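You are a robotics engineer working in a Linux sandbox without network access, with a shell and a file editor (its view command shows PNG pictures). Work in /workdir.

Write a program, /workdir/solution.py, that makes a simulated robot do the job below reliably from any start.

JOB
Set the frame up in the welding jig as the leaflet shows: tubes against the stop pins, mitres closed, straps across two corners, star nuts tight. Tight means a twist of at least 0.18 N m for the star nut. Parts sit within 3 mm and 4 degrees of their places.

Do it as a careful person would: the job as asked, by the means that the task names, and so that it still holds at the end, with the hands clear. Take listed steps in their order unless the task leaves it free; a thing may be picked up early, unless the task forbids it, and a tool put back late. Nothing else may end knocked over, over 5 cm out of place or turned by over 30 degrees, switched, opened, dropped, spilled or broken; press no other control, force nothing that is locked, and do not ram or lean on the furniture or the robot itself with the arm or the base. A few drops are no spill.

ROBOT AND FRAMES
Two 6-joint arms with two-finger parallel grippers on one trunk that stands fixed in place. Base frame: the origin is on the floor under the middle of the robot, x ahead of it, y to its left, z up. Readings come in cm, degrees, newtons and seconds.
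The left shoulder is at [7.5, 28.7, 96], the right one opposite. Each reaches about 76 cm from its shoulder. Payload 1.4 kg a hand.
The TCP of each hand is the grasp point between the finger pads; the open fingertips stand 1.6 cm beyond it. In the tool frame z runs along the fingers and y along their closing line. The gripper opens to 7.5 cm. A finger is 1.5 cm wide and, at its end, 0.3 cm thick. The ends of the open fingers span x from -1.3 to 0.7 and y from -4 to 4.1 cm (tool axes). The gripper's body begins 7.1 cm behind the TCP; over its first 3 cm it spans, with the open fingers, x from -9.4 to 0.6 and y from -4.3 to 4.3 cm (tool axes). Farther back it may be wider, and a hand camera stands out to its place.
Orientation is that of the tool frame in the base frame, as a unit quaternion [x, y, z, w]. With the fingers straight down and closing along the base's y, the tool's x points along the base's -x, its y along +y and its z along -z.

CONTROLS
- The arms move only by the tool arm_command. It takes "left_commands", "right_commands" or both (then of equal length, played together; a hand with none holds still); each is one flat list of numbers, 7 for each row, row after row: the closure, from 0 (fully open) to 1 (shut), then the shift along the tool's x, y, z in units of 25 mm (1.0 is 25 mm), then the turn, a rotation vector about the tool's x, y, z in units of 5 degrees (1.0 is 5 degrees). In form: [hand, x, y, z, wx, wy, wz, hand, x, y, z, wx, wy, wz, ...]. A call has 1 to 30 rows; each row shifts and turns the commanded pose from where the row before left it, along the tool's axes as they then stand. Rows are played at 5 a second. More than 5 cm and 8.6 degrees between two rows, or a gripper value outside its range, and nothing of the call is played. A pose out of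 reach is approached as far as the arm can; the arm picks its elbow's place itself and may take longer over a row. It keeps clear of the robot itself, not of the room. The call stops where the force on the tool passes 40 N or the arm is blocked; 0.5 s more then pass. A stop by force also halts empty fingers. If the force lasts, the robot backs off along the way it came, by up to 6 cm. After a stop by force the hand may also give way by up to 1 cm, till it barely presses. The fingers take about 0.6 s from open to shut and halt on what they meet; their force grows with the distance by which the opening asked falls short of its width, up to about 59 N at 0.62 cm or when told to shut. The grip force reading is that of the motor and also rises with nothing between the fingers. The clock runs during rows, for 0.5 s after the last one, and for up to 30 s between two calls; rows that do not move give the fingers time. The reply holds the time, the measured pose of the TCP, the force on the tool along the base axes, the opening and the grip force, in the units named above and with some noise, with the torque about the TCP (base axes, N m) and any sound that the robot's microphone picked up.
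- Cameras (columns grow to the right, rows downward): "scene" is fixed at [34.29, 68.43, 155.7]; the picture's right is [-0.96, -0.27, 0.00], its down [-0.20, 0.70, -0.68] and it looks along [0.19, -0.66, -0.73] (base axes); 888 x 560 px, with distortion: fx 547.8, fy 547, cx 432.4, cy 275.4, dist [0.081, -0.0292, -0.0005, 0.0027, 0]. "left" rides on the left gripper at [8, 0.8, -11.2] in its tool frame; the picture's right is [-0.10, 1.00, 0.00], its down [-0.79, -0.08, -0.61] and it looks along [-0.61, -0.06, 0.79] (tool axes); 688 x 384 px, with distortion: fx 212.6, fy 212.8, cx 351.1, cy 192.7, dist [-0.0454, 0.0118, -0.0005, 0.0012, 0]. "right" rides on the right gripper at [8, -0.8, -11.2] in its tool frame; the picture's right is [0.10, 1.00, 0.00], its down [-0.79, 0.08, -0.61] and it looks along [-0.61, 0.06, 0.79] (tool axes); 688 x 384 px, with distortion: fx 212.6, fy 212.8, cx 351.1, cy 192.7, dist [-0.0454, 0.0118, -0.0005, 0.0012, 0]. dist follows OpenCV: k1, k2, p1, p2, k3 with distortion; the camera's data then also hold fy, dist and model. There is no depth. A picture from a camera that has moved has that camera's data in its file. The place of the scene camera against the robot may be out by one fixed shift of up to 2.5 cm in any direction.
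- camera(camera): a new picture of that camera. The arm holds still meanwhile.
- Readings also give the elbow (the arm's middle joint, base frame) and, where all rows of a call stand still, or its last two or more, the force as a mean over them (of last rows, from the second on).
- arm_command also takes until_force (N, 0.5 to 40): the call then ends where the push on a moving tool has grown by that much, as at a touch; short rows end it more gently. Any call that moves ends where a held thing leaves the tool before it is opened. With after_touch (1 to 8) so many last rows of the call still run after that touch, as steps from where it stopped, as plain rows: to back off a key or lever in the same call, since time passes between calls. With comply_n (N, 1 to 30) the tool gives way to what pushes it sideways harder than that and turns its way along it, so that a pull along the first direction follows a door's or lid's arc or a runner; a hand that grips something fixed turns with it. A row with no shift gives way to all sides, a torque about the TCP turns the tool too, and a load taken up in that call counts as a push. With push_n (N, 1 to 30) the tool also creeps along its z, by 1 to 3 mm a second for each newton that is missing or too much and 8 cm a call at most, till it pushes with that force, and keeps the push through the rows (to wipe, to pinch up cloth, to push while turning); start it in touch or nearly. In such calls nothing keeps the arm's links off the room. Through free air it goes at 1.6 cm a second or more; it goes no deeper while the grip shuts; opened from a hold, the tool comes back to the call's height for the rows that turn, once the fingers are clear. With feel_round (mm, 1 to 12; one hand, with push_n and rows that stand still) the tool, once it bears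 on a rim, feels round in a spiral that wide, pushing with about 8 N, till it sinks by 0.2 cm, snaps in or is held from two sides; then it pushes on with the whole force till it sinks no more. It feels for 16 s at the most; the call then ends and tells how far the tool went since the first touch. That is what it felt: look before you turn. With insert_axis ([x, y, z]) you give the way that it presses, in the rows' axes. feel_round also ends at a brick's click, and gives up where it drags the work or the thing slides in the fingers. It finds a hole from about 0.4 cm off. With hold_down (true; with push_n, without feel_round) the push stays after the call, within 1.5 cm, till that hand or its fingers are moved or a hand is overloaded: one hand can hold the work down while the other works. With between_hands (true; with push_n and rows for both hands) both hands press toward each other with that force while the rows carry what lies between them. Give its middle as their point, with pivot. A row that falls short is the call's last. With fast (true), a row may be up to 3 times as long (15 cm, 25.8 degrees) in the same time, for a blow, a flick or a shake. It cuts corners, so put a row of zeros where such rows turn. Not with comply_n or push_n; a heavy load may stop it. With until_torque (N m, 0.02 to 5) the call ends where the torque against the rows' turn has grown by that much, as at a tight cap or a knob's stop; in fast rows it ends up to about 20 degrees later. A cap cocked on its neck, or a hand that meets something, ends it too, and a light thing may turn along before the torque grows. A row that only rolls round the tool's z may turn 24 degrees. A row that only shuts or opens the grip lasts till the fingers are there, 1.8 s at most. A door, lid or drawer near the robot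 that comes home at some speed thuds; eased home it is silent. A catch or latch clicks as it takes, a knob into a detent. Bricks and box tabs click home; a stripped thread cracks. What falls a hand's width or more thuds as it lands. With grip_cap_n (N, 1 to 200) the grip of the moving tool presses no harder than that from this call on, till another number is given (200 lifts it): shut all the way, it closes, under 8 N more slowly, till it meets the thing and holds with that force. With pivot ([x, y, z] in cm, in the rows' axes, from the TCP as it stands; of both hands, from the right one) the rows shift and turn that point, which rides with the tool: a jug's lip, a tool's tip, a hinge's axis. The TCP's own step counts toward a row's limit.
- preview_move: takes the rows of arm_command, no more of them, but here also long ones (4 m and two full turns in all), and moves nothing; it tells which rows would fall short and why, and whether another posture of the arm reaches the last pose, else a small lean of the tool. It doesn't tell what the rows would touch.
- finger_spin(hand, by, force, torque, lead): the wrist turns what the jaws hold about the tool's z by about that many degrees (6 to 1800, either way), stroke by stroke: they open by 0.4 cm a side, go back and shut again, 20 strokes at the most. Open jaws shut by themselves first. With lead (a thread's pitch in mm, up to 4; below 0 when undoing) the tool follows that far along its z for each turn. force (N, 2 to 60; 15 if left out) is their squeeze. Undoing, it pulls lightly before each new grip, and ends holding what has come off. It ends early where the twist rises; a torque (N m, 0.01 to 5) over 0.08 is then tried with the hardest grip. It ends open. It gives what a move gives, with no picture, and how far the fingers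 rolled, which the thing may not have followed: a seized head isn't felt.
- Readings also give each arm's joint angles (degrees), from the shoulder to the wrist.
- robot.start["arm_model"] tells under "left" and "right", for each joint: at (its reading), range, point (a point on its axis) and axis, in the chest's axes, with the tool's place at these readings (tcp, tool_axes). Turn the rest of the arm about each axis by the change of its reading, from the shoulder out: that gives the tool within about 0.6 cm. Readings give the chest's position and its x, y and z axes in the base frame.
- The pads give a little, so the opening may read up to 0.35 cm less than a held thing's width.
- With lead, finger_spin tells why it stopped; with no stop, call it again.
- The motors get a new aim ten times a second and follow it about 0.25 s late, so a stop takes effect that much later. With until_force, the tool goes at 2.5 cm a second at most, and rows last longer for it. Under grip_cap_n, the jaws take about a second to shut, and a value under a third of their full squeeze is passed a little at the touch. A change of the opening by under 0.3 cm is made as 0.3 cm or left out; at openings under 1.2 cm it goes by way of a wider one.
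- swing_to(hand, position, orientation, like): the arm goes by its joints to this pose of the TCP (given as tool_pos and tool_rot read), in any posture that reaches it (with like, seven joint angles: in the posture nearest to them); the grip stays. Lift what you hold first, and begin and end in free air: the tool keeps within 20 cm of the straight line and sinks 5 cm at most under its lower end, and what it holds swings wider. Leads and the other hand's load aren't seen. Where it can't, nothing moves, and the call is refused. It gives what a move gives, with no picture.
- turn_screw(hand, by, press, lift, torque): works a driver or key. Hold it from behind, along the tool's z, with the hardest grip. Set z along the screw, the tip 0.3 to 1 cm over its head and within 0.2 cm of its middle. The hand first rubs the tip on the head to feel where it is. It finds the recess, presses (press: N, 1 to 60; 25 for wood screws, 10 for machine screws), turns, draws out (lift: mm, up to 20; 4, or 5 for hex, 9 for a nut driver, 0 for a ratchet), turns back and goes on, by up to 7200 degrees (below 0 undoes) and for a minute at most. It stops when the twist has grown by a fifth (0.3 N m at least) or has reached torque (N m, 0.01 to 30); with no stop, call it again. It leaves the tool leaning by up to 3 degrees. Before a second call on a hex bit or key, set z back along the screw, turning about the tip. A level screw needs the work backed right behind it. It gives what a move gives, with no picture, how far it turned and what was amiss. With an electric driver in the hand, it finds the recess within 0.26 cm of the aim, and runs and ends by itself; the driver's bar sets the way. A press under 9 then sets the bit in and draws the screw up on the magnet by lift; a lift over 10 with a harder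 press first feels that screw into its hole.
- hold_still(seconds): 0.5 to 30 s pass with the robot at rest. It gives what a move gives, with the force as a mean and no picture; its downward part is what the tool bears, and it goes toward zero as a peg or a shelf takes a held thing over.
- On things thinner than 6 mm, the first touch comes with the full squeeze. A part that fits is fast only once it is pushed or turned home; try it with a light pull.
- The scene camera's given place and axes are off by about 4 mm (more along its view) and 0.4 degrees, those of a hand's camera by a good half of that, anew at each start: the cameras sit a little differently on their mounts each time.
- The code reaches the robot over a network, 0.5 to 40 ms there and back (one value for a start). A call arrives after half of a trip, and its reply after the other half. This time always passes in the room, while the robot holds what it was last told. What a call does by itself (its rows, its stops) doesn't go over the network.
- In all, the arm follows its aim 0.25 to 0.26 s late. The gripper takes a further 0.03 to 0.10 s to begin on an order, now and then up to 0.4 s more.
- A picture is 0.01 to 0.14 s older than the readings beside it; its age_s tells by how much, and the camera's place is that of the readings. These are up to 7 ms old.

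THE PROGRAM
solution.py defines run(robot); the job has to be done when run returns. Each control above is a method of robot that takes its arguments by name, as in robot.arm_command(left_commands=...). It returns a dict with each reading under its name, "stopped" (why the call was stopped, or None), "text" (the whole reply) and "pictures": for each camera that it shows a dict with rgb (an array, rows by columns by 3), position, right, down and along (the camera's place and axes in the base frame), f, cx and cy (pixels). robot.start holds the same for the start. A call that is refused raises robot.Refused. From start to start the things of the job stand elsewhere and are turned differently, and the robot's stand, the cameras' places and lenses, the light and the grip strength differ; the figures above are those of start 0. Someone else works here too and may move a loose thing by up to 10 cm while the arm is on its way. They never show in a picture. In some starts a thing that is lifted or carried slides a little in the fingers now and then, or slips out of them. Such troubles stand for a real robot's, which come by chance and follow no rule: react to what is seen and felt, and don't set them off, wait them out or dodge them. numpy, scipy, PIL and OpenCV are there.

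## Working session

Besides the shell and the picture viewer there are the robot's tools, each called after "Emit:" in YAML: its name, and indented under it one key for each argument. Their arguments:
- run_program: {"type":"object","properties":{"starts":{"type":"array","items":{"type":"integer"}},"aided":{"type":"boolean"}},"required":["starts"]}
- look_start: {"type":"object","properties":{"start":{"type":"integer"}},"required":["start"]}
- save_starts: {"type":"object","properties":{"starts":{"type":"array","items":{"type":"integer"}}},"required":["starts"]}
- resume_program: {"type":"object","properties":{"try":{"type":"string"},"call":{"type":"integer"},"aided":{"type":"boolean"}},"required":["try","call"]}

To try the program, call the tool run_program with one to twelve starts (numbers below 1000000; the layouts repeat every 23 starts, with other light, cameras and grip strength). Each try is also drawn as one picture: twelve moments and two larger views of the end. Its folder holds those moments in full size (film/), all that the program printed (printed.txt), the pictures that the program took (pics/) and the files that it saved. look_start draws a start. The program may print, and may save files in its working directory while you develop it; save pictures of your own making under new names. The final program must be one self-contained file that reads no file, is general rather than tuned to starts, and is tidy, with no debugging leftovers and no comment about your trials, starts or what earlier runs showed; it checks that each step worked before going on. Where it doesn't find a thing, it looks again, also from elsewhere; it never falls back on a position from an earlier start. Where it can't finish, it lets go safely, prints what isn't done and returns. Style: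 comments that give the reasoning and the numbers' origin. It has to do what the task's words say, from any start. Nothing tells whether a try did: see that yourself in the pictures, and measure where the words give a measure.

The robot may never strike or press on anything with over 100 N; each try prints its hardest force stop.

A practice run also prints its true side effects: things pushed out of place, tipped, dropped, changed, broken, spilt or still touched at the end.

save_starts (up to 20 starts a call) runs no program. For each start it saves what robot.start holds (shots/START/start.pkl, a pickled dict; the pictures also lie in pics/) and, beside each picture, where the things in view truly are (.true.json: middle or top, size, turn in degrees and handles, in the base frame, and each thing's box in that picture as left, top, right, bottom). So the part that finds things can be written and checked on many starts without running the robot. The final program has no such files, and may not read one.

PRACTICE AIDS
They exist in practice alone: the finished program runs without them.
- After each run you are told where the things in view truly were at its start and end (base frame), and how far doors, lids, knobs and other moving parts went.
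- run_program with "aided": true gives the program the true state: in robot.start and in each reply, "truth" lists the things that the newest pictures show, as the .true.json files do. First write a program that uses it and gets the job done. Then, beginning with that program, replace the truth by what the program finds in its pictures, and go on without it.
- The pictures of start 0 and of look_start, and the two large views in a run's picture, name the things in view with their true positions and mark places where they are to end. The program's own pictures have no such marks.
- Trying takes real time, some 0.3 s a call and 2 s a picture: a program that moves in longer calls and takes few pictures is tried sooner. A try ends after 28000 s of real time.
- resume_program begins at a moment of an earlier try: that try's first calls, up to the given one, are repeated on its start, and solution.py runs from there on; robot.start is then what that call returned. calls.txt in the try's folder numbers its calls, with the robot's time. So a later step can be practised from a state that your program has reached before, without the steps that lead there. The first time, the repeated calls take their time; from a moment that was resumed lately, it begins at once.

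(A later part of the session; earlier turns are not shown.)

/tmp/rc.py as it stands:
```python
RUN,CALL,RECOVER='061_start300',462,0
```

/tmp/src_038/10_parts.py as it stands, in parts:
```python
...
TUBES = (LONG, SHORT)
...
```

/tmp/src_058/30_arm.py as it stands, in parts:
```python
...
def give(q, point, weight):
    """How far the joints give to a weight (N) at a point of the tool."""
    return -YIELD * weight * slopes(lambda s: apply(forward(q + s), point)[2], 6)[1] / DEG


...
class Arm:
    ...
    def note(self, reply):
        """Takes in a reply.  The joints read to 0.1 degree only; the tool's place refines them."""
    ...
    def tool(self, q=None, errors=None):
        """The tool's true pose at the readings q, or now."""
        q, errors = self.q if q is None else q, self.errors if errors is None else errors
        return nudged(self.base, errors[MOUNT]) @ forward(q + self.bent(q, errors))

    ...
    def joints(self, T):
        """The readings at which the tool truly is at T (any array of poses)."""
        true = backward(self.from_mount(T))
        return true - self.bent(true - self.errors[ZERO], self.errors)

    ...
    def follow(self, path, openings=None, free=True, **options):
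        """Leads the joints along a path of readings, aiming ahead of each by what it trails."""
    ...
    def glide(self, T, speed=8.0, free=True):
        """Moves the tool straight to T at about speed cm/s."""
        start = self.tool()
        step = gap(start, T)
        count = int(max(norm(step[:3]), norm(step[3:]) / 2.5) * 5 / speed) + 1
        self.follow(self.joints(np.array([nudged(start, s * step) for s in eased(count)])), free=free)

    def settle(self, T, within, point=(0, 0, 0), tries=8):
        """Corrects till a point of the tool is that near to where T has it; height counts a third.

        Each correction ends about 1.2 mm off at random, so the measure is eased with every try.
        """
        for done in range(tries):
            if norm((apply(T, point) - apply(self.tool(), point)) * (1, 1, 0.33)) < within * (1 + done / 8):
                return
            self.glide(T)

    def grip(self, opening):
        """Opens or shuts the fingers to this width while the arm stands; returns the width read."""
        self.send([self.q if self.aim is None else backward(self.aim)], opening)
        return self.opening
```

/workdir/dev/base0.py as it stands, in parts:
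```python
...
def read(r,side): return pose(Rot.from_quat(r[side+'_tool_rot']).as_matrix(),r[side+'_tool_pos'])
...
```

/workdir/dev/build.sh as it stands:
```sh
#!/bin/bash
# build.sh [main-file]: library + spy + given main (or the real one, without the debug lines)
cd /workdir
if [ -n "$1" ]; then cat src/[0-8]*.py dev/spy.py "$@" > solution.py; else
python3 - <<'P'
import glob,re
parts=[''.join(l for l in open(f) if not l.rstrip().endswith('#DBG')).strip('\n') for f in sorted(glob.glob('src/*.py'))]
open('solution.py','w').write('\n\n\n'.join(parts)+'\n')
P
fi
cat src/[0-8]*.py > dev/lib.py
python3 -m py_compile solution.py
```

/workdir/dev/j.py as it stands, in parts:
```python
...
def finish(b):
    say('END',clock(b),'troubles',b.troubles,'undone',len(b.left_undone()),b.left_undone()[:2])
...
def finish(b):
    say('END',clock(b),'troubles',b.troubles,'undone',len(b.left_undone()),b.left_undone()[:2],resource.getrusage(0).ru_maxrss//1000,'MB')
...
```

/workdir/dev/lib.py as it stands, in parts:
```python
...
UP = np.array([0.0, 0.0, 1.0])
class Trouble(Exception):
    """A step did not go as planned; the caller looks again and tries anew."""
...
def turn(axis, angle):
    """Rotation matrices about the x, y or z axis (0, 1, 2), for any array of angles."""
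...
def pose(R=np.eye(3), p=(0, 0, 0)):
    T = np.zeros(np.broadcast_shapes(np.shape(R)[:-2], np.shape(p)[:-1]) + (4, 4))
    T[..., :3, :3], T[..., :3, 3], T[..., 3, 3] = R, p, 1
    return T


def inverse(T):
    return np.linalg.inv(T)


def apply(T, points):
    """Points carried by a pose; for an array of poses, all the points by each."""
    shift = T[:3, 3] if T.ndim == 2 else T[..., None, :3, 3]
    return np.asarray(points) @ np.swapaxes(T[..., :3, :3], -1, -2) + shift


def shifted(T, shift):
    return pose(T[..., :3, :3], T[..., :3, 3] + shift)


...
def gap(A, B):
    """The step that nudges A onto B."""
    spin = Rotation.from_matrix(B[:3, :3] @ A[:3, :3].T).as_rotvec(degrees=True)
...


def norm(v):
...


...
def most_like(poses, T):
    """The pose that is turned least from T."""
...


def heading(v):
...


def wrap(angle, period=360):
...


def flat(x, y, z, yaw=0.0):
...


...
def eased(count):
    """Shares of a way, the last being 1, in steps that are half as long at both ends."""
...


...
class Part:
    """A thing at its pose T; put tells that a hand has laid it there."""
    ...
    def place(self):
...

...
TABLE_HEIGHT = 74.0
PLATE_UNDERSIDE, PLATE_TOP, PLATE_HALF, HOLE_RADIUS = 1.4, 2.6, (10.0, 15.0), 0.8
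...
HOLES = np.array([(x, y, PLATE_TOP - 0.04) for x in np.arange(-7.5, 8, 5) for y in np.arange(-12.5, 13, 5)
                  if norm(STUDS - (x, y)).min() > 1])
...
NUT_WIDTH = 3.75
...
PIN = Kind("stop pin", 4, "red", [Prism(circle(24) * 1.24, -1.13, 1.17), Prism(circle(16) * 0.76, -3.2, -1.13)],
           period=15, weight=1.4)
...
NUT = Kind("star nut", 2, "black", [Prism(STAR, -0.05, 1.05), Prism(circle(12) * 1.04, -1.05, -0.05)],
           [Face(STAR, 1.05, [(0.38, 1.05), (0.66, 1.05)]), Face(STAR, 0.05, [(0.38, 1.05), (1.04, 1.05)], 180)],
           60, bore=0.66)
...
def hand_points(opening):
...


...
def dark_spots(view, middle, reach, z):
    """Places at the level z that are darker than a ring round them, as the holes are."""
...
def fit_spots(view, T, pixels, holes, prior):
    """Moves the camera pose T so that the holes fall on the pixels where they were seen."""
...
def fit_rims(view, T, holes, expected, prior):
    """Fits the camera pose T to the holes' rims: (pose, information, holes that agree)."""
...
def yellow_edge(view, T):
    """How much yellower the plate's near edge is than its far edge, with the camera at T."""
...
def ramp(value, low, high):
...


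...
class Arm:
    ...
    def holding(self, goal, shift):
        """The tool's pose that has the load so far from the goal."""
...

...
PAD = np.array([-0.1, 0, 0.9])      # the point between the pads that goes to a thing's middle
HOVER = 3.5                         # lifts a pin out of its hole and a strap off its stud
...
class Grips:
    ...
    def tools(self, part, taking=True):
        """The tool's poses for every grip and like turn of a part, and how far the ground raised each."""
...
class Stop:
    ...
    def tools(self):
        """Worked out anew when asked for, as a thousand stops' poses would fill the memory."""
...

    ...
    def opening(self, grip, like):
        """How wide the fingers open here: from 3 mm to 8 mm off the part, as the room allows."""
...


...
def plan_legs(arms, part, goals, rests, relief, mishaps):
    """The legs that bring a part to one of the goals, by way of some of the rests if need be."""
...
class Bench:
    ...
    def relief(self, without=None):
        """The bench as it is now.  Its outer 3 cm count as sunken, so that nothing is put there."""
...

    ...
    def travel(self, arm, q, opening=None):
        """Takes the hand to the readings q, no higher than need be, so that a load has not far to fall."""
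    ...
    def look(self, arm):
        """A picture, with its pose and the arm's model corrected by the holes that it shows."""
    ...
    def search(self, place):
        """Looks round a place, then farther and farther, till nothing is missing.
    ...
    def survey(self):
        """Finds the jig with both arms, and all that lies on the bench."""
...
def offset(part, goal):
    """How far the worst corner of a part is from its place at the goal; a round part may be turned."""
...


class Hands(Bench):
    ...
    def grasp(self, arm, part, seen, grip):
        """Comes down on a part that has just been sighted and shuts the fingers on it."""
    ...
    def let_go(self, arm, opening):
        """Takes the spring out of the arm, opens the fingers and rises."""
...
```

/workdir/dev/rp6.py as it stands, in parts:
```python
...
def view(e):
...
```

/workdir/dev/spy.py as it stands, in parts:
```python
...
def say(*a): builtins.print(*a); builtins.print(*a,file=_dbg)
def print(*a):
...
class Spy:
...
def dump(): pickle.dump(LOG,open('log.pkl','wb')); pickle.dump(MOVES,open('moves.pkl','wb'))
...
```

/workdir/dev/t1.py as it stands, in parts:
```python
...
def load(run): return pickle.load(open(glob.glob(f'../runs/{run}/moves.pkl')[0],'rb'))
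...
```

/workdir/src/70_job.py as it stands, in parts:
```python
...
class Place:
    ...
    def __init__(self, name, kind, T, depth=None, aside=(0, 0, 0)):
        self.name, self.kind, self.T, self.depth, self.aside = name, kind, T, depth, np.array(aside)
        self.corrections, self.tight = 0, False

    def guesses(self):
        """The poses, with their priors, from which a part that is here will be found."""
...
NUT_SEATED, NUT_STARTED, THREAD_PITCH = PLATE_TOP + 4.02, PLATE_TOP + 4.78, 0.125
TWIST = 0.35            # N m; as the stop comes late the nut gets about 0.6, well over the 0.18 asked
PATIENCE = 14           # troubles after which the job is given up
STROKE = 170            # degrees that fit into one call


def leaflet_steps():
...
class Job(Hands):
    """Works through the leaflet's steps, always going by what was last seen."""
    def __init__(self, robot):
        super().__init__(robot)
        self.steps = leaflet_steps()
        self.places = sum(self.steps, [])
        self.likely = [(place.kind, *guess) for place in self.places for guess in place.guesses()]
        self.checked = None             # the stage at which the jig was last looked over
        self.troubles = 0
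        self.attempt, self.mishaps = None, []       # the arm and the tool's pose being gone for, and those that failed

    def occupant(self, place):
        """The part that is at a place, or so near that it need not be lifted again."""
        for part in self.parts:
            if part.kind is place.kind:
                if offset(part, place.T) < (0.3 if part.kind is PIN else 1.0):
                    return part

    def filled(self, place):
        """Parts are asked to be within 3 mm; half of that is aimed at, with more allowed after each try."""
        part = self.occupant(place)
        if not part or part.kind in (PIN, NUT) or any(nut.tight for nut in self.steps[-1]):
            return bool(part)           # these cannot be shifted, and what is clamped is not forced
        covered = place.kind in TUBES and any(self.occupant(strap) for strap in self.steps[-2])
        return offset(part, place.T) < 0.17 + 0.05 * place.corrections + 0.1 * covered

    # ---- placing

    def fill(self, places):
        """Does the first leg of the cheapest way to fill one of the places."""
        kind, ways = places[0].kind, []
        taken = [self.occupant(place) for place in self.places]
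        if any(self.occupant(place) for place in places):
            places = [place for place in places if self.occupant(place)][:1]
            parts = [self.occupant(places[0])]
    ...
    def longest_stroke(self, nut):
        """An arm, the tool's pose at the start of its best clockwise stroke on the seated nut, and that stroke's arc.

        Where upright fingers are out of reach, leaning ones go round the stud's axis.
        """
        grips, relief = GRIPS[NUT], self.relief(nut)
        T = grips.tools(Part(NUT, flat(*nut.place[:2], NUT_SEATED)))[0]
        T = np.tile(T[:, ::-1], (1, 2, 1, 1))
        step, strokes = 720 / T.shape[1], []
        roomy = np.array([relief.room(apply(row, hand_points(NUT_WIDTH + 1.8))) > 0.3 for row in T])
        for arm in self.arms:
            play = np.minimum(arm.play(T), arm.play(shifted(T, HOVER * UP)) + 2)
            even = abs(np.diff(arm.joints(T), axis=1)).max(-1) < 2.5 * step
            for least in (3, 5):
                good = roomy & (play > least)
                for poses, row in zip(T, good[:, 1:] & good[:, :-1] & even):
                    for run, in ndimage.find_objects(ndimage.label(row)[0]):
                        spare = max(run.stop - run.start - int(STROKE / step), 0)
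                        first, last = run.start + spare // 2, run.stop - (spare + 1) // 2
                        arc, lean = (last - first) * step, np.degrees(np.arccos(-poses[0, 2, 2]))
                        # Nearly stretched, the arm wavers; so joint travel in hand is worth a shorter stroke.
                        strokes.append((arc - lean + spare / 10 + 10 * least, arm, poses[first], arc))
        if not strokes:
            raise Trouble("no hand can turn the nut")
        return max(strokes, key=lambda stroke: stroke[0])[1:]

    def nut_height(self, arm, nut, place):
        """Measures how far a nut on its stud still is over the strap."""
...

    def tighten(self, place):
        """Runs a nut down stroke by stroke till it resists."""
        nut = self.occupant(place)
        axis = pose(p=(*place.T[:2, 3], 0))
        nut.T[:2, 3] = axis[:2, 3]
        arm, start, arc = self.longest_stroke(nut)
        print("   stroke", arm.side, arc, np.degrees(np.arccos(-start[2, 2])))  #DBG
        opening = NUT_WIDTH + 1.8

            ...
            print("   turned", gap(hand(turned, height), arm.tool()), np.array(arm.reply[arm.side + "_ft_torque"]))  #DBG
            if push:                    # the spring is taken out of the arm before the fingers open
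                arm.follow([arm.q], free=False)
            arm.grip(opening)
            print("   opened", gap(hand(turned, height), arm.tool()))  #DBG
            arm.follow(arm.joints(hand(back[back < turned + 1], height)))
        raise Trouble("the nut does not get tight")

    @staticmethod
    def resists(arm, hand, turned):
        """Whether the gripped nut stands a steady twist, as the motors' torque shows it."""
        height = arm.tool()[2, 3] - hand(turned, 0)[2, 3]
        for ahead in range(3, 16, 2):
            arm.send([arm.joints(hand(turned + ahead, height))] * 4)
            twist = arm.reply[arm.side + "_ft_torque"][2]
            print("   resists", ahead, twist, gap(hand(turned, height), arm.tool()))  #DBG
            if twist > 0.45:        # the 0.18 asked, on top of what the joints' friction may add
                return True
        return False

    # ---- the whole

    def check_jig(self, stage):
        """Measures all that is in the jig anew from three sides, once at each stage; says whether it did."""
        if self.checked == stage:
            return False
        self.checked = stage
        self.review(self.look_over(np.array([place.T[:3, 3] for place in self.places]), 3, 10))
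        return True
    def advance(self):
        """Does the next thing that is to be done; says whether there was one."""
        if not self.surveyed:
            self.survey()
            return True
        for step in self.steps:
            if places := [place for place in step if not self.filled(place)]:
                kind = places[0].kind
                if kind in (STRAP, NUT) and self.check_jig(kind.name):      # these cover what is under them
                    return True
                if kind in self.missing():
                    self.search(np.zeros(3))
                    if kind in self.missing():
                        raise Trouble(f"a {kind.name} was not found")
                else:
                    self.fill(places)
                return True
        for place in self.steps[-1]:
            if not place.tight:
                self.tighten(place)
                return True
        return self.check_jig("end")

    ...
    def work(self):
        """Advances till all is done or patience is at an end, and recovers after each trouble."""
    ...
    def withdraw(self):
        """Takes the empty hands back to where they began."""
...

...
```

View /tmp/a.png

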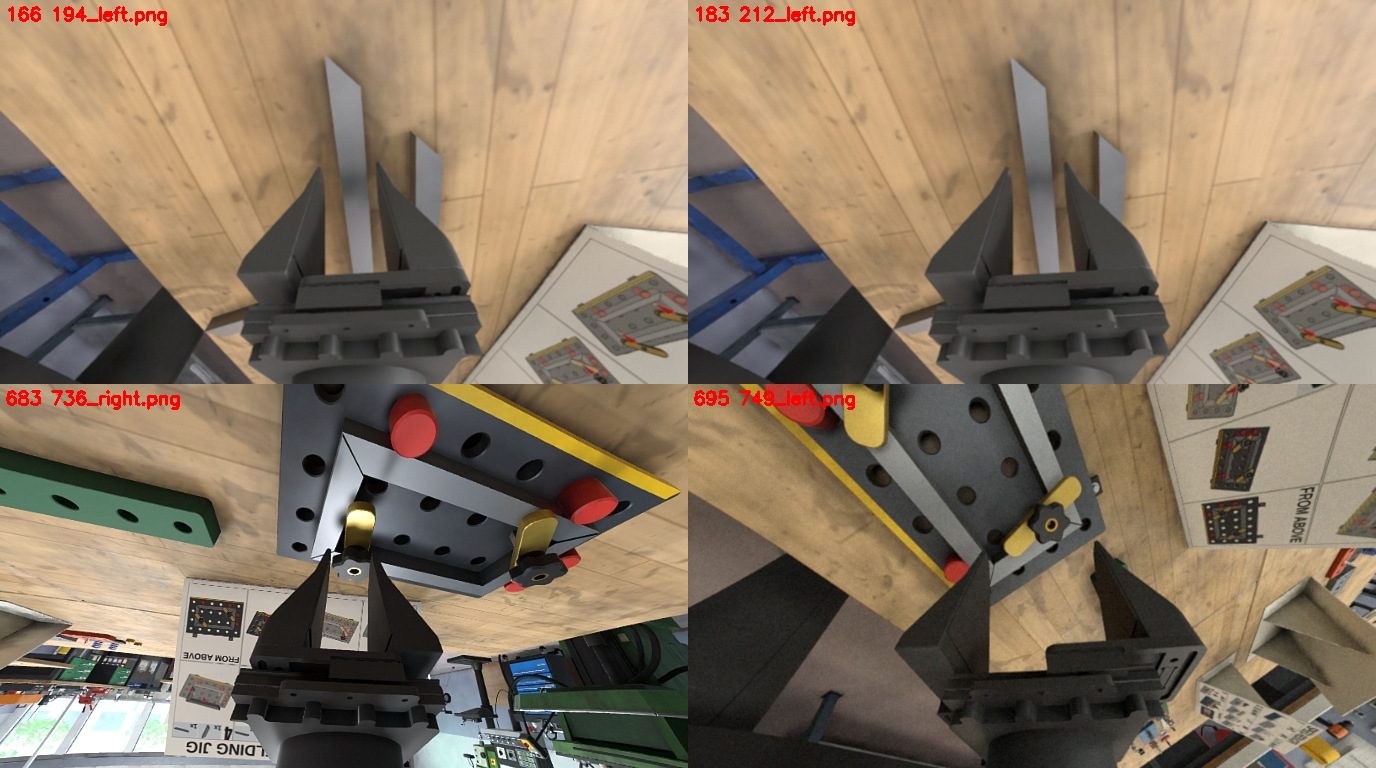

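```bash
cd /workdir && cp -r src /tmp/src_063 && python3 - <<'E'
def sub(p,a,b):
    s=open(p).read(); assert s.count(a)==1,(p,a,s.count(a)); open(p,'w').write(s.replace(a,b))
p='src/30_arm.py'
sub(p,'''    def settle(self, T, within, point=(0, 0, 0), tries=8):
        """Corrects till a point of the tool is that near to where T has it; height counts a third.
''','''    def settle(self, T, within, point=(0, 0, 0), tries=8, upright=0.33):
        """Corrects till a point of the tool is that near to where T has it; a miss in height counts upright times.
''')
sub(p,"(1, 1, 0.33)) <","(1, 1, upright)) <")
p='src/70_job.py'
sub(p,'''        self.corrections, self.tight = 0, False
''','''        self.corrections, self.tight = 0, False
        self.nut = None                 # of a strap: the place of the nut that clamps it
''')
sub(p,'''STROKE = 170            # degrees that fit into one call
''','''STROKE = 170            # degrees that fit into one call
NUT_OPENING = NUT_WIDTH + 1.8       # twice what the hand strays in a stroke, on either side
''')
sub(p,'''        self.places = sum(self.steps, [])
''','''        self.places = sum(self.steps, [])
        for strap, nut in zip(*self.steps[-2:]):
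            strap.nut = nut
''')
s=open(p).read()
a=s.index("    def occupant(self, place):"); b=s.index("    # ---- placing")
s=s[:a]+'''    def under_nut(self, place):
        """Whether this is a strap's place with the nut on, where the strap can do nothing but turn."""
        return bool(place.nut and self.occupant(place.nut))

    def occupant(self, place):
        """The part that is at a place, or so near that it need not be lifted again."""
        for part in self.parts:
            if part.kind is place.kind:
                miss = norm(part.place - place.T[:3, 3]) if self.under_nut(place) else offset(part, place.T)
                if miss < (0.3 if part.kind is PIN else 1.0):
                    return part

    def filled(self, place):
        """Parts are asked to be within 3 mm; half of that is aimed at, with more allowed after each try."""
        part = self.occupant(place)
        if not part or part.kind in (PIN, NUT) or part.kind in TUBES and any(nut.tight for nut in self.steps[-1]):
            return bool(part)           # these cannot be shifted, and what is clamped is not forced
        if self.under_nut(place):
            return abs(wrap(gap(part.T, place.T)[5], 180)) < 3 + place.corrections
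        covered = place.kind in TUBES and any(self.occupant(strap) for strap in self.steps[-2])
        return offset(part, place.T) < 0.17 + 0.05 * place.corrections + 0.1 * covered

'''+s[b:]
a=s.index("    def tighten(self, place):"); b=s.index("    @staticmethod\n    def resists")
s=s[:a]+'''    def go_to_nut(self, place):
        """Brings an open hand over a nut on its stud.

        Returns the arm, its stroke's arc, the nut's height, and the tool's pose for any turn and height.
        """
        nut = self.occupant(place)
        axis = pose(p=(*place.T[:2, 3], 0))
        nut.T[:2, 3] = axis[:2, 3]
        arm, start, arc = self.longest_stroke(nut)
        print("   stroke", arm.side, arc, np.degrees(np.arccos(-start[2, 2])))  #DBG

        def hand(turned, height):
            return shifted(axis @ pose(turn(2, -turned)) @ inverse(axis) @ start, np.multiply.outer(height, UP))

        self.travel(arm, arm.joints(hand(0, HOVER)), NUT_OPENING)
        height = self.nut_height(arm, nut, place)
        arm.settle(hand(0, HOVER), 0.2)
        return arm, arc, height, hand

    @staticmethod
    def grip_nut(arm, T):
        """Shuts the fingers on a nut from the tool's pose T.  Much lower, their tips would sweep the strap round."""
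        arm.settle(T, 0.25, upright=0.75)
        print("   at nut", gap(T, arm.tool()))  #DBG
        if abs(arm.grip(0) - NUT_WIDTH) > 0.45:
            raise Trouble("the fingers do not close on the nut")

    def tighten(self, place):
        """Runs a nut down stroke by stroke till it resists."""
        arm, arc, height, hand = self.go_to_nut(place)
        arm.glide(hand(0, height), 5)
        ahead = arc * eased(int(arc / 6.4) + 1)
        for stroke in range(int(9 * 360 / arc)):    # six turns, and three in case the thread takes late
            self.grip_nut(arm, hand(0, height))
            height = max(height - THREAD_PITCH * arc / 360, 0)
            # The aim sinks 2 mm more than the thread does.  In the first turn the nut may still be loose, and a
            # stretched arm wavers by enough to lift it off; so it presses with 1.5 N, which is about 1.5 cm of aim.
            push = 1.5 * (stroke * arc < 360 and height > 0.4)
            path = [q + give(q, PAD, push) for q in arm.joints(hand(ahead, height - 0.2))]
            try:
                arm.follow(path, free=False, until_torque=TWIST)
                turned = arc
            except Stopped:
                turned = wrap(heading(hand(0, 0)[:3, 1]) - heading(arm.tool()[:3, 1]))
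                print("    stopped", turned, height)  #DBG
                if self.resists(arm, hand, turned):
                    self.let_go(arm, NUT_OPENING)
                    place.tight = self.nut_height(arm, self.occupant(place), place) < 0.25
                    if not place.tight:
                        raise Trouble("the nut resists before it is down on the strap")
                    return
            print("   turned", gap(hand(turned, height), arm.tool()), np.array(arm.reply[arm.side + "_ft_torque"]))  #DBG
            if push:                    # the spring is taken out of the arm before the fingers open
                arm.follow([arm.q], free=False)
            arm.grip(NUT_OPENING)
            back = (arc - ahead)[arc - ahead < turned + 1]
            arm.follow(arm.joints(hand(back, height + 0.5 * ramp(back, 0, 30))))       # 5 mm higher, for the strap's sake
        raise Trouble("the nut does not get tight")

    def loosen(self, place):
        """Eases a tight nut by one stroke, some 0.5 mm, so that the strap under it can be turned."""
        arm, arc, height, hand = self.go_to_nut(place)
        ahead = arc * eased(int(arc / 6.4) + 1)
        arm.follow(arm.joints(hand(ahead, HOVER)))
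        arm.glide(hand(arc, height), 5)
        self.grip_nut(arm, hand(arc, height))
        place.tight = False
        arm.follow(arm.joints(hand(arc - ahead, height)), free=False)
        print("   loosened", gap(hand(0, height), arm.tool()), np.array(arm.reply[arm.side + "_ft_torque"]))  #DBG
        self.let_go(arm, NUT_OPENING)

'''+s[b:]
open(p,'w').write(s)
sub(p,"hand_points(NUT_WIDTH + 1.8)","hand_points(NUT_OPENING)")
sub(p,'''        T = grips.tools(Part(NUT, flat(*nut.place[:2], NUT_SEATED)))[0]
''','''        # Held 1.5 mm higher than when it is carried, the fingertips pass 8 mm over the strap.
        T = grips.tools(Part(NUT, flat(*nut.place[:2], NUT_SEATED + 0.15)))[0]
''')
sub(p,'''                        raise Trouble(f"a {kind.name} was not found")
                else:
''','''                        raise Trouble(f"a {kind.name} was not found")
                elif places[0].nut and places[0].nut.tight:
                    self.loosen(places[0].nut)
                else:
''')
E
sed -n '/^def snap/,$p' dev/spy.py
cat > dev/jf.py <<'E'
def run(robot):
    class R:
        Refused=robot.Refused
        def __getattr__(s,k): return getattr(robot,k)
    r=R(); r.start=pickle.load(open(f'/workdir/shots/{START}/start.pkl','rb'))
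    b=Job(Spy(r))
    try:
        for a in b.arms: a.note(robot.hold_still(seconds=0.5)); a.aim=None
        b.survey()
        for p in b.steps[-1]: p.tight=True
        b.work(); b.withdraw(); finish(b)
    finally: dump()
E
echo "START=231" > /tmp/rc.py; dev/build.sh dev/h.py dev/j.py /tmp/rc.py dev/jf.py
```

```text
def snap(b):
    n=b.arms[0].robot.n
    d=dict(arms=[{k:plain(v) for k,v in a.__dict__.items() if k not in('robot','field','reply')} for a in b.arms],parts=[plain(p) for p in b.parts],
           backdrop=b.backdrop.astype(np.float16),busy=b.busy and b.arms.index(b.busy),n=n,extra={k:v for k,v in b.__dict__.items() if k in('troubles','area')},likely=[(k.name,T) for k,T,p in b.likely if p is RESTING],dropped=[k.name for k in b.dropped],places=[(p.corrections,p.tight) for p in getattr(b,'places',[])],checked=getattr(b,'checked',None))
    pickle.dump(d,open(f'snap{n}.pkl','wb'))
def restore(cls,robot,run,n):
    d=pickle.load(open(f'/workdir/runs/{run}/snap{n}.pkl','rb')); r=Spy(robot); now=robot.start
    r.start=pickle.load(open(f'/workdir/shots/{int(run.split("start")[1])%23}/start.pkl','rb')); b=cls(r); r.n=n
    for a,s in zip(b.arms,d['arms']): a.__dict__.update({k:unplain(v) for k,v in s.items()}); a.reply=now
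    b.parts=[unplain(p) for p in d['parts']]; b.backdrop=d['backdrop'].astype(np.float32); b.busy=None if d['busy'] is None else b.arms[d['busy']]
    b.__dict__.update(d['extra'])
    for p,(c,t) in zip(getattr(b,'places',[]),d.get('places',[])): p.corrections,p.tight=c,t
    b.likely+=[(_KINDS[k],T,RESTING) for k,T in d.get('likely',[])[10:]]; b.dropped={_KINDS[k] for k in d.get('dropped',[])}
    b.checked=d.get('checked'); return b
```

Emit:
save_starts:
  starts: [231]

```text
shots/231: start.pkl, pics/000_scene.true.json, pics/000_right.true.json, pics/000_left.true.json
```

Emit:
resume_program:
  try: "063_start231"
  call: 866
  aided: true

```text
start 231: the program crashed; ended at 2011 s after 18 calls; force stops 0; side effects: none; picture: runs/067_start231/film.png
truly, at the start (base frame, cm): red stop pin middle [55.7, -13.8, 75.2], turned -1.0 degrees; red stop pin middle [59.6, -24.7, 76.7], turned -89.0 degrees; red stop pin middle [59.7, -29.8, 76.7], turned -89.0 degrees; red stop pin middle [50.9, -40.3, 76.2], turned 140.0 degrees; long mitred tube middle [65.3, 36.1, 75.0], turned 82.0 degrees; long mitred tube middle [59.4, 36.8, 75.0], turned -94.0 degrees; short mitred tube middle [46.2, 49.3, 75.0], turned -7.0 degrees; short mitred tube middle [39.4, 25.3, 75.0], turned -178.0 degrees; corner strap middle [39.1, -12.5, 74.5], turned -115.0 degrees; corner strap middle [45.9, -20.5, 74.5], turned -85.0 degrees; star nut middle [35.2, -28.8, 75.0], turned 136.0 degrees; star nut middle [44.6, -29.7, 75.0], turned 123.0 degrees; stop pin holder middle [59.7, -27.3, 75.2], turned -89.0 degrees
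truly, at the end (base frame, cm): red stop pin middle [53.5, 18.0, 76.8], turned 48.0 degrees; red stop pin middle [43.5, 13.0, 76.8], turned -12.0 degrees; red stop pin middle [43.5, -2.0, 76.8], turned 144.0 degrees; long mitred tube middle [56.3, 5.6, 77.6], turned 90.0 degrees; long mitred tube middle [45.7, 5.4, 77.6], turned -90.0 degrees; short mitred tube middle [51.1, -4.7, 77.6], turned 0.0 degrees; short mitred tube middle [51.2, 15.7, 77.6], turned -180.0 degrees; corner strap middle [48.4, 13.0, 79.1], turned -135.0 degrees; corner strap middle [53.5, -1.9, 79.1], turned -167.0 degrees; star nut middle [48.5, 13.0, 80.6], turned -48.0 degrees; star nut middle [53.5, -2.0, 80.6], turned 153.0 degrees; stop pin holder middle [60.0, -27.2, 75.2], turned -89.0 degrees
Traceback (most recent call last):
  File "solution.py", line 2471, in run
    b.survey()
    ~~~~~~~~^^
  File "solution.py", line 2430, in g
    r=f(self,*a,**k)
  File "solution.py", line 1662, in survey
    self.find_jig(arm)
    ~~~~~~~~~~~~~^^^^^
  File "solution.py", line 1582, in find_jig
    raise Trouble("the jig's plate was not found")
<run_path>.Trouble: the jig's plate was not found
```

```bash
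cd /workdir; d=$(ls -d runs/0*_start231 | tail -1); echo $d; grep -v "found\|review stop\|review long\|review short" $d/dbg.txt | cut -c1-170 | head -70
```

```text
runs/067_start231
```

```bash
cd /workdir && cat > /tmp/sp.py <<'E'
def search_plate(view):
    z = TABLE_HEIGHT + PLATE_TOP
    spots, pixels = dark_spots(view, (51, 5.5), (16, 21), z)
    if len(spots) < 6: return None
    loose = np.diag(1 / np.array([4.0, 4, 4, 6, 6, 6]) ** 2); best, most = None, 7
    for dx in np.arange(-4,4.1,1):
      for dy in np.arange(-4,4.1,1):
        for yaw in (-5,0,5):
            plate = flat(51+dx,5.5+dy, z - PLATE_TOP, yaw)
            apart = norm(apply(plate, HOLES)[:, None] - spots); near = apart.min(1) < 1.0
            if near.sum()<7: continue
            T = fit_spots(view, inverse(plate) @ view.T, pixels[apart.argmin(1)[near]], HOLES[near], loose)
            T, _, agree = fit_rims(view, T, HOLES, T, loose)
            if agree.sum() > most and yellow_edge(view, T) > 0.3: best, most = T, agree.sum()
    say('plate',most); return best
E
dev/build.sh dev/h.py dev/j.py /tmp/rc.py /tmp/sp.py dev/jf.py
```

```text
(no output)
```

Emit:
resume_program:
  try: "063_start231"
  call: 866
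  aided: true

```text
start 231: the program ran to its end; ended at 2912 s after 322 calls; force stops 0; side effects: none; picture: runs/068_start231/film.png
truly, at the start (base frame, cm): red stop pin middle [55.7, -13.8, 75.2], turned -1.0 degrees; red stop pin middle [59.6, -24.7, 76.7], turned -89.0 degrees; red stop pin middle [59.7, -29.8, 76.7], turned -89.0 degrees; red stop pin middle [50.9, -40.3, 76.2], turned 140.0 degrees; long mitred tube middle [65.3, 36.1, 75.0], turned 82.0 degrees; long mitred tube middle [59.4, 36.8, 75.0], turned -94.0 degrees; short mitred tube middle [46.2, 49.3, 75.0], turned -7.0 degrees; short mitred tube middle [39.4, 25.3, 75.0], turned -178.0 degrees; corner strap middle [39.1, -12.5, 74.5], turned -115.0 degrees; corner strap middle [45.9, -20.5, 74.5], turned -85.0 degrees; star nut middle [35.2, -28.8, 75.0], turned 136.0 degrees; star nut middle [44.6, -29.7, 75.0], turned 123.0 degrees; stop pin holder middle [59.7, -27.3, 75.2], turned -89.0 degrees
truly, at the end (base frame, cm): red stop pin middle [53.5, 18.0, 76.8], turned 48.0 degrees; red stop pin middle [43.5, 13.0, 76.8], turned -12.0 degrees; red stop pin middle [48.5, 18.0, 76.8], turned 16.0 degrees; red stop pin middle [43.5, -2.0, 76.8], turned 144.0 degrees; long mitred tube middle [56.3, 5.6, 77.6], turned 90.0 degrees; long mitred tube middle [45.7, 5.4, 77.6], turned -90.0 degrees; short mitred tube middle [51.1, -4.7, 77.6], turned 0.0 degrees; short mitred tube middle [51.2, 15.7, 77.6], turned -180.0 degrees; corner strap middle [48.4, 13.0, 79.1], turned -135.0 degrees; corner strap middle [53.5, -1.9, 79.1], turned -167.0 degrees; star nut middle [48.5, 13.0, 80.6], turned -48.0 degrees; star nut middle [53.5, -2.0, 80.7], turned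 -70.0 degrees; stop pin holder middle [60.0, -27.2, 75.2], turned -89.0 degrees
plate 12
plate 13
! the strap is not where it should be
! the strap is not where it should be
! the strap is not where it should be
! the strap is not where it should be
! the strap is not where it should be
! the strap is not where it should be
! the strap is not where it should be
! the strap is not where it should be
! the strap is not where it should be
! the strap is not where it should be
! the strap is not where it should be
! the strap is not where it should be
! the strap is not where it should be
END [320 2912s cpu102] troubles 13 undone 2 ['right strap', 'right star nut'] 503 MB
```

```bash
cd /workdir; d=$(ls -d runs/0*_start231 | tail -1); echo $d; grep -v "review stop\|review long\|review short\|found stop\|found long\|found short" $d/dbg.txt | cut -c1-170 | head -70
```

```text
runs/068_start231
plate 12
plate 13
   found pin holder [  9.1  -32.75   1.2 ] [0. 0. 1.] 0.86
   found strap [-2.58  7.48  5.1 ] [ 0. -0.  1.] 0.5
   found star nut [ 2.52 -7.53  6.62] [ 0.01 -0.01  1.  ] 0.69
   found star nut [-2.51  7.55  6.67] [0. 0. 1.] 0.56
   picked out; missing ['strap'] [38 2071s cpu34]
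   picked out; missing ['strap'] [65 2171s cpu48]
   MISSING strap {(-3.0, 8.0, 5.0, 0), (2.0, -7.0, 5.0, 0)}
   parts [('pin ho', [9.0, -33.0, 1.0], 0.86), ('long t', [-5.0, -0.0, 4.0], 0.74), ('long t', [5.0, 0.0, 4.0], 0.58), ('short ', [0.0, -10.0, 4.0], 0.78), ('short ', [0.
   review strap [-2.58  7.48  5.1 ] [ 0.01  0.02 -0.    0.    0.   -0.02] 0.84 63
   review star nut [ 2.52 -7.53  6.62] [ 0.03  0.02 -0.    0.    0.   -0.46] 0.65 60
   review star nut [-2.51  7.55  6.67] [ 0.01 -0.04  0.    0.    0.   -1.25] 0.56 116
   review strap [-2.57  7.5   5.1 ] [ 0.   -0.03 -0.   -0.   -0.   -0.05] 0.8 69
   review star nut [ 2.56 -7.51  6.62] [-0.07  0.03  0.    0.    0.   -0.65] 0.66 180
   review star nut [-2.5   7.51  6.67] [-0.04  0.05 -0.   -0.   -0.    0.31] 0.58 120
   picked out; missing ['strap'] [83 2230s cpu50]
   MISSING strap {(-3.0, 8.0, 5.0, 0), (2.0, -7.0, 5.0, 0)}
   review strap [-2.57  7.46  5.09] [-0.01 -0.   -0.   -0.   -0.    0.  ] 0.81 107
   review star nut [ 2.49 -7.48  6.62] [ 0.04  0.    0.   -0.    0.    1.  ] 0.64 240
   review star nut [-2.54  7.56  6.67] [-0.01  0.   -0.   -0.   -0.    0.04] 0.55 180
   picked out; missing ['strap'] [91 2256s cpu52]
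   MISSING strap {(-3.0, 8.0, 5.0, 0), (2.0, -7.0, 5.0, 0)}
   review strap [-2.58  7.46  5.09] [ 0.01  0.01 -0.   -0.    0.    0.04] 0.81 132
   review star nut [ 2.53 -7.48  6.62] [-0.01  0.03  0.   -0.    0.   -0.01] 0.59 240
   review star nut [-2.55  7.56  6.67] [ 0.03 -0.01  0.   -0.    0.   -0.31] 0.52 240
   found strap [ 2.49 -7.41  5.1 ] [ 0. -0.  1.] 0.81
   picked out; missing [] [107 2295s cpu58]
   FOUND strap [ 2.49 -7.41  5.1 ] [-0.  0.  1.] 0.81 true-belief [0.01 0.01 0.  ] tilt 0 vs 0 yaw -0.3
   stroke right 138.0 34.999999999999986
   nut [ 2.51 -7.49  6.74] 0.12 0.49
   at nut [ 0.07  0.05 -0.21 -0.1   0.12 -0.15]
   loosened [-0.09  0.41 -0.    0.19  0.36 -0.98] [-0.07  0.42 -0.04]
LEG [120 2335s cpu59] R strap p20 t0 [ 2.49 -7.41  5.1 ] lean20 j19 r0.4 [ 2.5 -7.5  5.1] lean20 j20 r0.6 right strap
   sight strap [0.09 0.03 0.   0.   0.   0.07] 0.0 0.38 0.06 25
Trouble: the strap is not where it should be
RECOVER [122 2341s cpu59]
   review star nut [ 2.51 -7.49  6.74] [-0.05 -0.   -0.    0.    0.   14.37] 0.58 180
   found strap [ 2.5  -7.4   5.09] [-0. -0.  1.] 0.76
   picked out; missing [] [134 2373s cpu62]
   FOUND strap [ 2.5  -7.4   5.09] [0. 0. 1.] 0.76 true-belief [0.   0.   0.01] tilt 0 vs 0 yaw -0.5
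LEG [134 2373s cpu62] R strap p50 t0 [ 2.5  -7.4   5.09] lean50 j55 r1.0 [ 2.5 -7.5  5.1] lean50 j57 r1.0 right strap
   sight strap [-0.15 -0.18  0.    0.    0.   -4.4 ] 0.0 0.04 0.04 36
Trouble: the strap is not where it should be
RECOVER [139 2391s cpu63]
   review star nut [ 2.47 -7.5   6.74] [ 0.   -0.02 -0.    0.    0.    0.2 ] 0.64 112
   review star nut [-2.52  7.55  6.67] [-0.05  0.01 -0.    0.    0.    0.9 ] 0.58 48
   found strap [ 2.49 -7.43  5.1 ] [0. 0. 1.] 0.71
   picked out; missing [] [150 2420s cpu65]
   FOUND strap [ 2.49 -7.43  5.1 ] [-0.  0.  1.] 0.71 true-belief [ 0.01  0.03 -0.  ] tilt 0 vs 0 yaw -0.2
LEG [150 2420s cpu66] R strap p20 t0 [ 2.49 -7.43  5.1 ] lean20 j20 r0.4 [ 2.5 -7.5  5.1] lean20 j20 r0.6 right strap
   sight strap [ 0.08  0.03  0.    0.    0.   -0.16] 0.0 0.41 0.05 25
Trouble: the strap is not where it should be
RECOVER [155 2439s cpu66]
   review star nut [ 2.47 -7.51  6.74] [ 0.03 -0.01 -0.    0.    0.    2.39] 0.67 180
   review star nut [-2.58  7.56  6.67] [ 0.01 -0.01 -0.   -0.   -0.    0.09] 0.46 47
   found strap [ 2.49 -7.4   5.09] [ 0. -0.  1.] 0.75
   picked out; missing [] [167 2471s cpu69]
   FOUND strap [ 2.49 -7.4   5.09] [-0.  0.  1.] 0.75 true-belief [0.01 0.   0.01] tilt 0 vs 0 yaw -0.4
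LEG [167 2471s cpu69] R strap p50 t0 [ 2.49 -7.4   5.09] lean50 j55 r1.0 [ 2.5 -7.5  5.1] lean50 j57 r1.0 right strap
   sight strap [-0.44 -0.06 -0.   -0.    0.    0.07] -0.0 0.19 0.12 40
Trouble: the strap is not where it should be
RECOVER [172 2490s cpu70]
   review star nut [ 2.5  -7.52  6.74] [-0.01  0.04 -0.    0.    0.   -1.38] 0.58 146
   review star nut [-2.57  7.54  6.67] [ 0.04 -0.01 -0.    0.    0.    5.5 ] 0.65 52
   found strap [ 2.46 -7.41  5.1 ] [ 0. -0.  1.] 0.82
   picked out; missing [] [184 2521s cpu72]
   FOUND strap [ 2.46 -7.41  5.1 ] [-0.  0.  1.] 0.82 true-belief [ 0.04  0.01 -0.  ] tilt 0 vs 0 yaw -0.4
LEG [184 2521s cpu73] R strap p20 t0 [ 2.46 -7.41  5.1 ] lean20 j20 r0.4 [ 2.5 -7.5  5.1] lean20 j20 r0.6 right strap
   sight strap [ 0.01 -0.03  0.    0.    0.   -0.08] 0.0 0.34 0.03 25
```

```bash
cd /workdir && python3 - <<'E'
def sub(p,a,b):
    s=open(p).read(); assert s.count(a)==1,(p,a,s.count(a)); open(p,'w').write(s.replace(a,b))
p='src/70_job.py'
sub(p,'''            return abs(wrap(gap(part.T, place.T)[5], 180)) < 3 + place.corrections
''','''            return abs(wrap(gap(part.T, place.T)[5], 180)) < 3      # of the 4 degrees that are allowed
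''')
sub(p,'''                elif places[0].nut and places[0].nut.tight:
                    self.loosen(places[0].nut)
''','''                elif self.under_nut(places[0]) and self.occupant(places[0]):
                    self.straighten(places[0])
''')
sub(p,'''    @staticmethod
    def resists(''','''    def straighten(self, place):
        """Turns a strap back under its nut.  That hides it from the hand, so it is gripped where it was last seen."""
        self.troubles += 1
        if place.nut.tight:
            self.loosen(place.nut)
        strap = self.occupant(place)
        legs = plan_legs(self.arms, strap, [place.T], list, self.relief(strap), self.mishaps)[1]
        if not legs:
            raise Trouble("no hand gets at the strap under the nut")
        start, which, grip, _ = legs[0]
        arm, taken = self.arms[which], start.cost[which, grip].argmin()
        opening, self.attempt = start.opening(grip, taken), (arm, start.tools[grip, taken])
        self.travel(arm, arm.joints(shifted(start.tools[grip, taken], HOVER * UP)), opening)
        self.look(arm)
        self.grasp(arm, strap, strap, grip)
        arm.glide(arm.holding(most_like(place.T @ start.grips.alike, strap.T), 0), 3, free=False)
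        self.let_go(arm, opening)
        self.search(place.T[:3, 3])

    @staticmethod
    def resists(''')
# keep resists next to tighten
s=open(p).read()
a=s.index("    def loosen(self"); b=s.index("    @staticmethod\n    def resists("); c=s.index("    # ---- the whole")
open(p,'w').write(s[:a]+s[b:c]+s[a:b]+s[c:])
E
dev/build.sh dev/h.py dev/j.py /tmp/rc.py /tmp/sp.py dev/jf.py; grep -n "    def \|# ----" src/70_job.py
```

```text
3:# ---------------------------------------------------------------- the job
12:    def __init__(self, name, kind, T, depth=None, aside=(0, 0, 0)):
17:    def guesses(self):
54:    def __init__(self, robot):
65:    def under_nut(self, place):
69:    def occupant(self, place):
77:    def filled(self, place):
87:    # ---- placing
89:    def fill(self, places):
114:    def carry(self, leg, place):
143:    # ---- tightening
145:    def longest_stroke(self, nut):
172:    def nut_height(self, arm, nut, place):
184:    def go_to_nut(self, place):
195:        def hand(turned, height):
204:    def grip_nut(arm, T):
211:    def tighten(self, place):
244:    def resists(arm, hand, turned):
255:    def loosen(self, place):
267:    def straighten(self, place):
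286:    # ---- the whole
288:    def check_jig(self, stage):
296:    def advance(self):
321:    def recover(self):
328:    def work(self):
347:    def withdraw(self):
355:    def done(self, place):
363:    def left_undone(self):
```

Emit:
resume_program:
  try: "063_start231"
  call: 866
  aided: true

```text
start 231: the program ran to its end; ended at 2454 s after 177 calls; force stops 0; side effects: none; picture: runs/069_start231/film.png
truly, at the start (base frame, cm): red stop pin middle [55.7, -13.8, 75.2], turned -1.0 degrees; red stop pin middle [59.6, -24.7, 76.7], turned -89.0 degrees; red stop pin middle [59.7, -29.8, 76.7], turned -89.0 degrees; red stop pin middle [50.9, -40.3, 76.2], turned 140.0 degrees; long mitred tube middle [65.3, 36.1, 75.0], turned 82.0 degrees; long mitred tube middle [59.4, 36.8, 75.0], turned -94.0 degrees; short mitred tube middle [46.2, 49.3, 75.0], turned -7.0 degrees; short mitred tube middle [39.4, 25.3, 75.0], turned -178.0 degrees; corner strap middle [39.1, -12.5, 74.5], turned -115.0 degrees; corner strap middle [45.9, -20.5, 74.5], turned -85.0 degrees; star nut middle [35.2, -28.8, 75.0], turned 136.0 degrees; star nut middle [44.6, -29.7, 75.0], turned 123.0 degrees; stop pin holder middle [59.7, -27.3, 75.2], turned -89.0 degrees
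truly, at the end (base frame, cm): red stop pin middle [53.5, 18.0, 76.8], turned 48.0 degrees; red stop pin middle [43.5, 13.0, 76.8], turned -12.0 degrees; red stop pin middle [48.5, 18.0, 76.8], turned 16.0 degrees; red stop pin middle [43.5, -2.0, 76.8], turned 144.0 degrees; long mitred tube middle [56.3, 5.6, 77.6], turned 90.0 degrees; long mitred tube middle [45.7, 5.4, 77.6], turned -90.0 degrees; short mitred tube middle [51.1, -4.7, 77.6], turned 0.0 degrees; short mitred tube middle [51.2, 15.7, 77.6], turned -180.0 degrees; corner strap middle [48.4, 13.0, 79.1], turned -135.0 degrees; corner strap middle [53.4, -2.0, 79.1], turned -136.0 degrees; star nut middle [48.5, 13.0, 80.6], turned -48.0 degrees; star nut middle [53.5, -2.0, 80.6], turned 156.0 degrees; stop pin holder middle [60.0, -27.2, 75.2], turned -89.0 degrees
plate 12
plate 13
END [175 2454s cpu55] troubles 1 undone 0 [] 503 MB
```

```bash
cd /workdir && dev/build.sh; d=$(ls -d runs/0*_start231 | tail -1); echo $d; sed -n '/stroke right/,$p' $d/dbg.txt | grep -v "review stop\|review long\|review short" | cut -c1-150 | head -40
```

```text
runs/069_start231
   stroke right 138.0 34.999999999999986
   nut [ 2.53 -7.49  6.68] 0.06 0.61
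   at nut [-0.07 -0.1  -0.29  0.02 -0.08 -0.03]
   loosened [-0.05  0.22 -0.19  0.35  0.8  -1.28] [-0.09  0.57 -0.02]
   at grip [-0.14 -0.04  0.11 -0.12  0.11  0.02]
   gripped [-0.15 -0.04  0.11 -0.15  0.16  0.02] 2.13 53.0
   review star nut [ 2.53 -7.49  6.68] [ 0.03  0.01 -0.    0.    0.   11.38] 0.59 159
   review star nut [-2.48  7.46  6.67] [-0.04  0.02  0.   -0.    0.   -6.9 ] 0.52 38
   found strap [ 2.43 -7.44  5.1 ] [-0. -0.  1.] 0.77
   picked out; missing [] [143 2379s cpu53]
   FOUND strap [ 2.43 -7.44  5.1 ] [0. 0. 1.] 0.77 true-belief [-0.03 -0.06  0.  ] tilt 0 vs 0 yaw -0.5
TIGHTEN [143 2379s cpu53]
   stroke right 138.0 34.999999999999986
   nut [ 2.53 -7.49  6.71] 0.09 0.55
   at nut [ 0.04 -0.09  0.09  0.04 -0.11 -0.07]
    stopped 128.52647057410076 0.04251317362709799
   resists 3 0.12 [-0.2  -0.11 -0.04 -0.65  0.5  -0.45]
   resists 5 0.29 [-0.24  0.   -0.05 -0.47  0.73 -1.7 ]
   resists 7 0.41 [-0.26  0.06 -0.03 -0.36  1.07 -3.68]
   resists 9 0.43 [-0.25  0.13 -0.03 -0.27  1.38 -5.59]
   resists 11 0.49 [-0.26  0.18 -0.04 -0.35  1.47 -7.38]
   nut [ 2.51 -7.49  6.65] 0.03 0.67
   review strap [-2.57  7.46  5.09] [ 0.02  0.02 -0.   -0.    0.    0.15] 0.8 78
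   review star nut [ 2.51 -7.49  6.65] [ 0.03 -0.02 -0.    0.    0.   -3.53] 0.55 120
   review star nut [-2.52  7.49  6.67] [ 0.03  0.01 -0.   -0.    0.    6.08] 0.58 119
   review strap [ 2.43 -7.44  5.1 ] [-0.   -0.02 -0.   -0.    0.   -0.09] 0.75 66
END [175 2454s cpu55] troubles 1 undone 0 [] 503 MB
```

```bash
cd /workdir && dev/build.sh && awk 'length>125' solution.py; grep -n "DBG\|open(\|pickle\|truth" solution.py; python3 -m pyflakes solution.py 2>/dev/null | head; md5sum solution.py; cp solution.py /tmp/final_070.py; wc -l solution.py
```

```text
08f3e46d4427d09afa9fc18400576d52  solution.py
2329 solution.py
```

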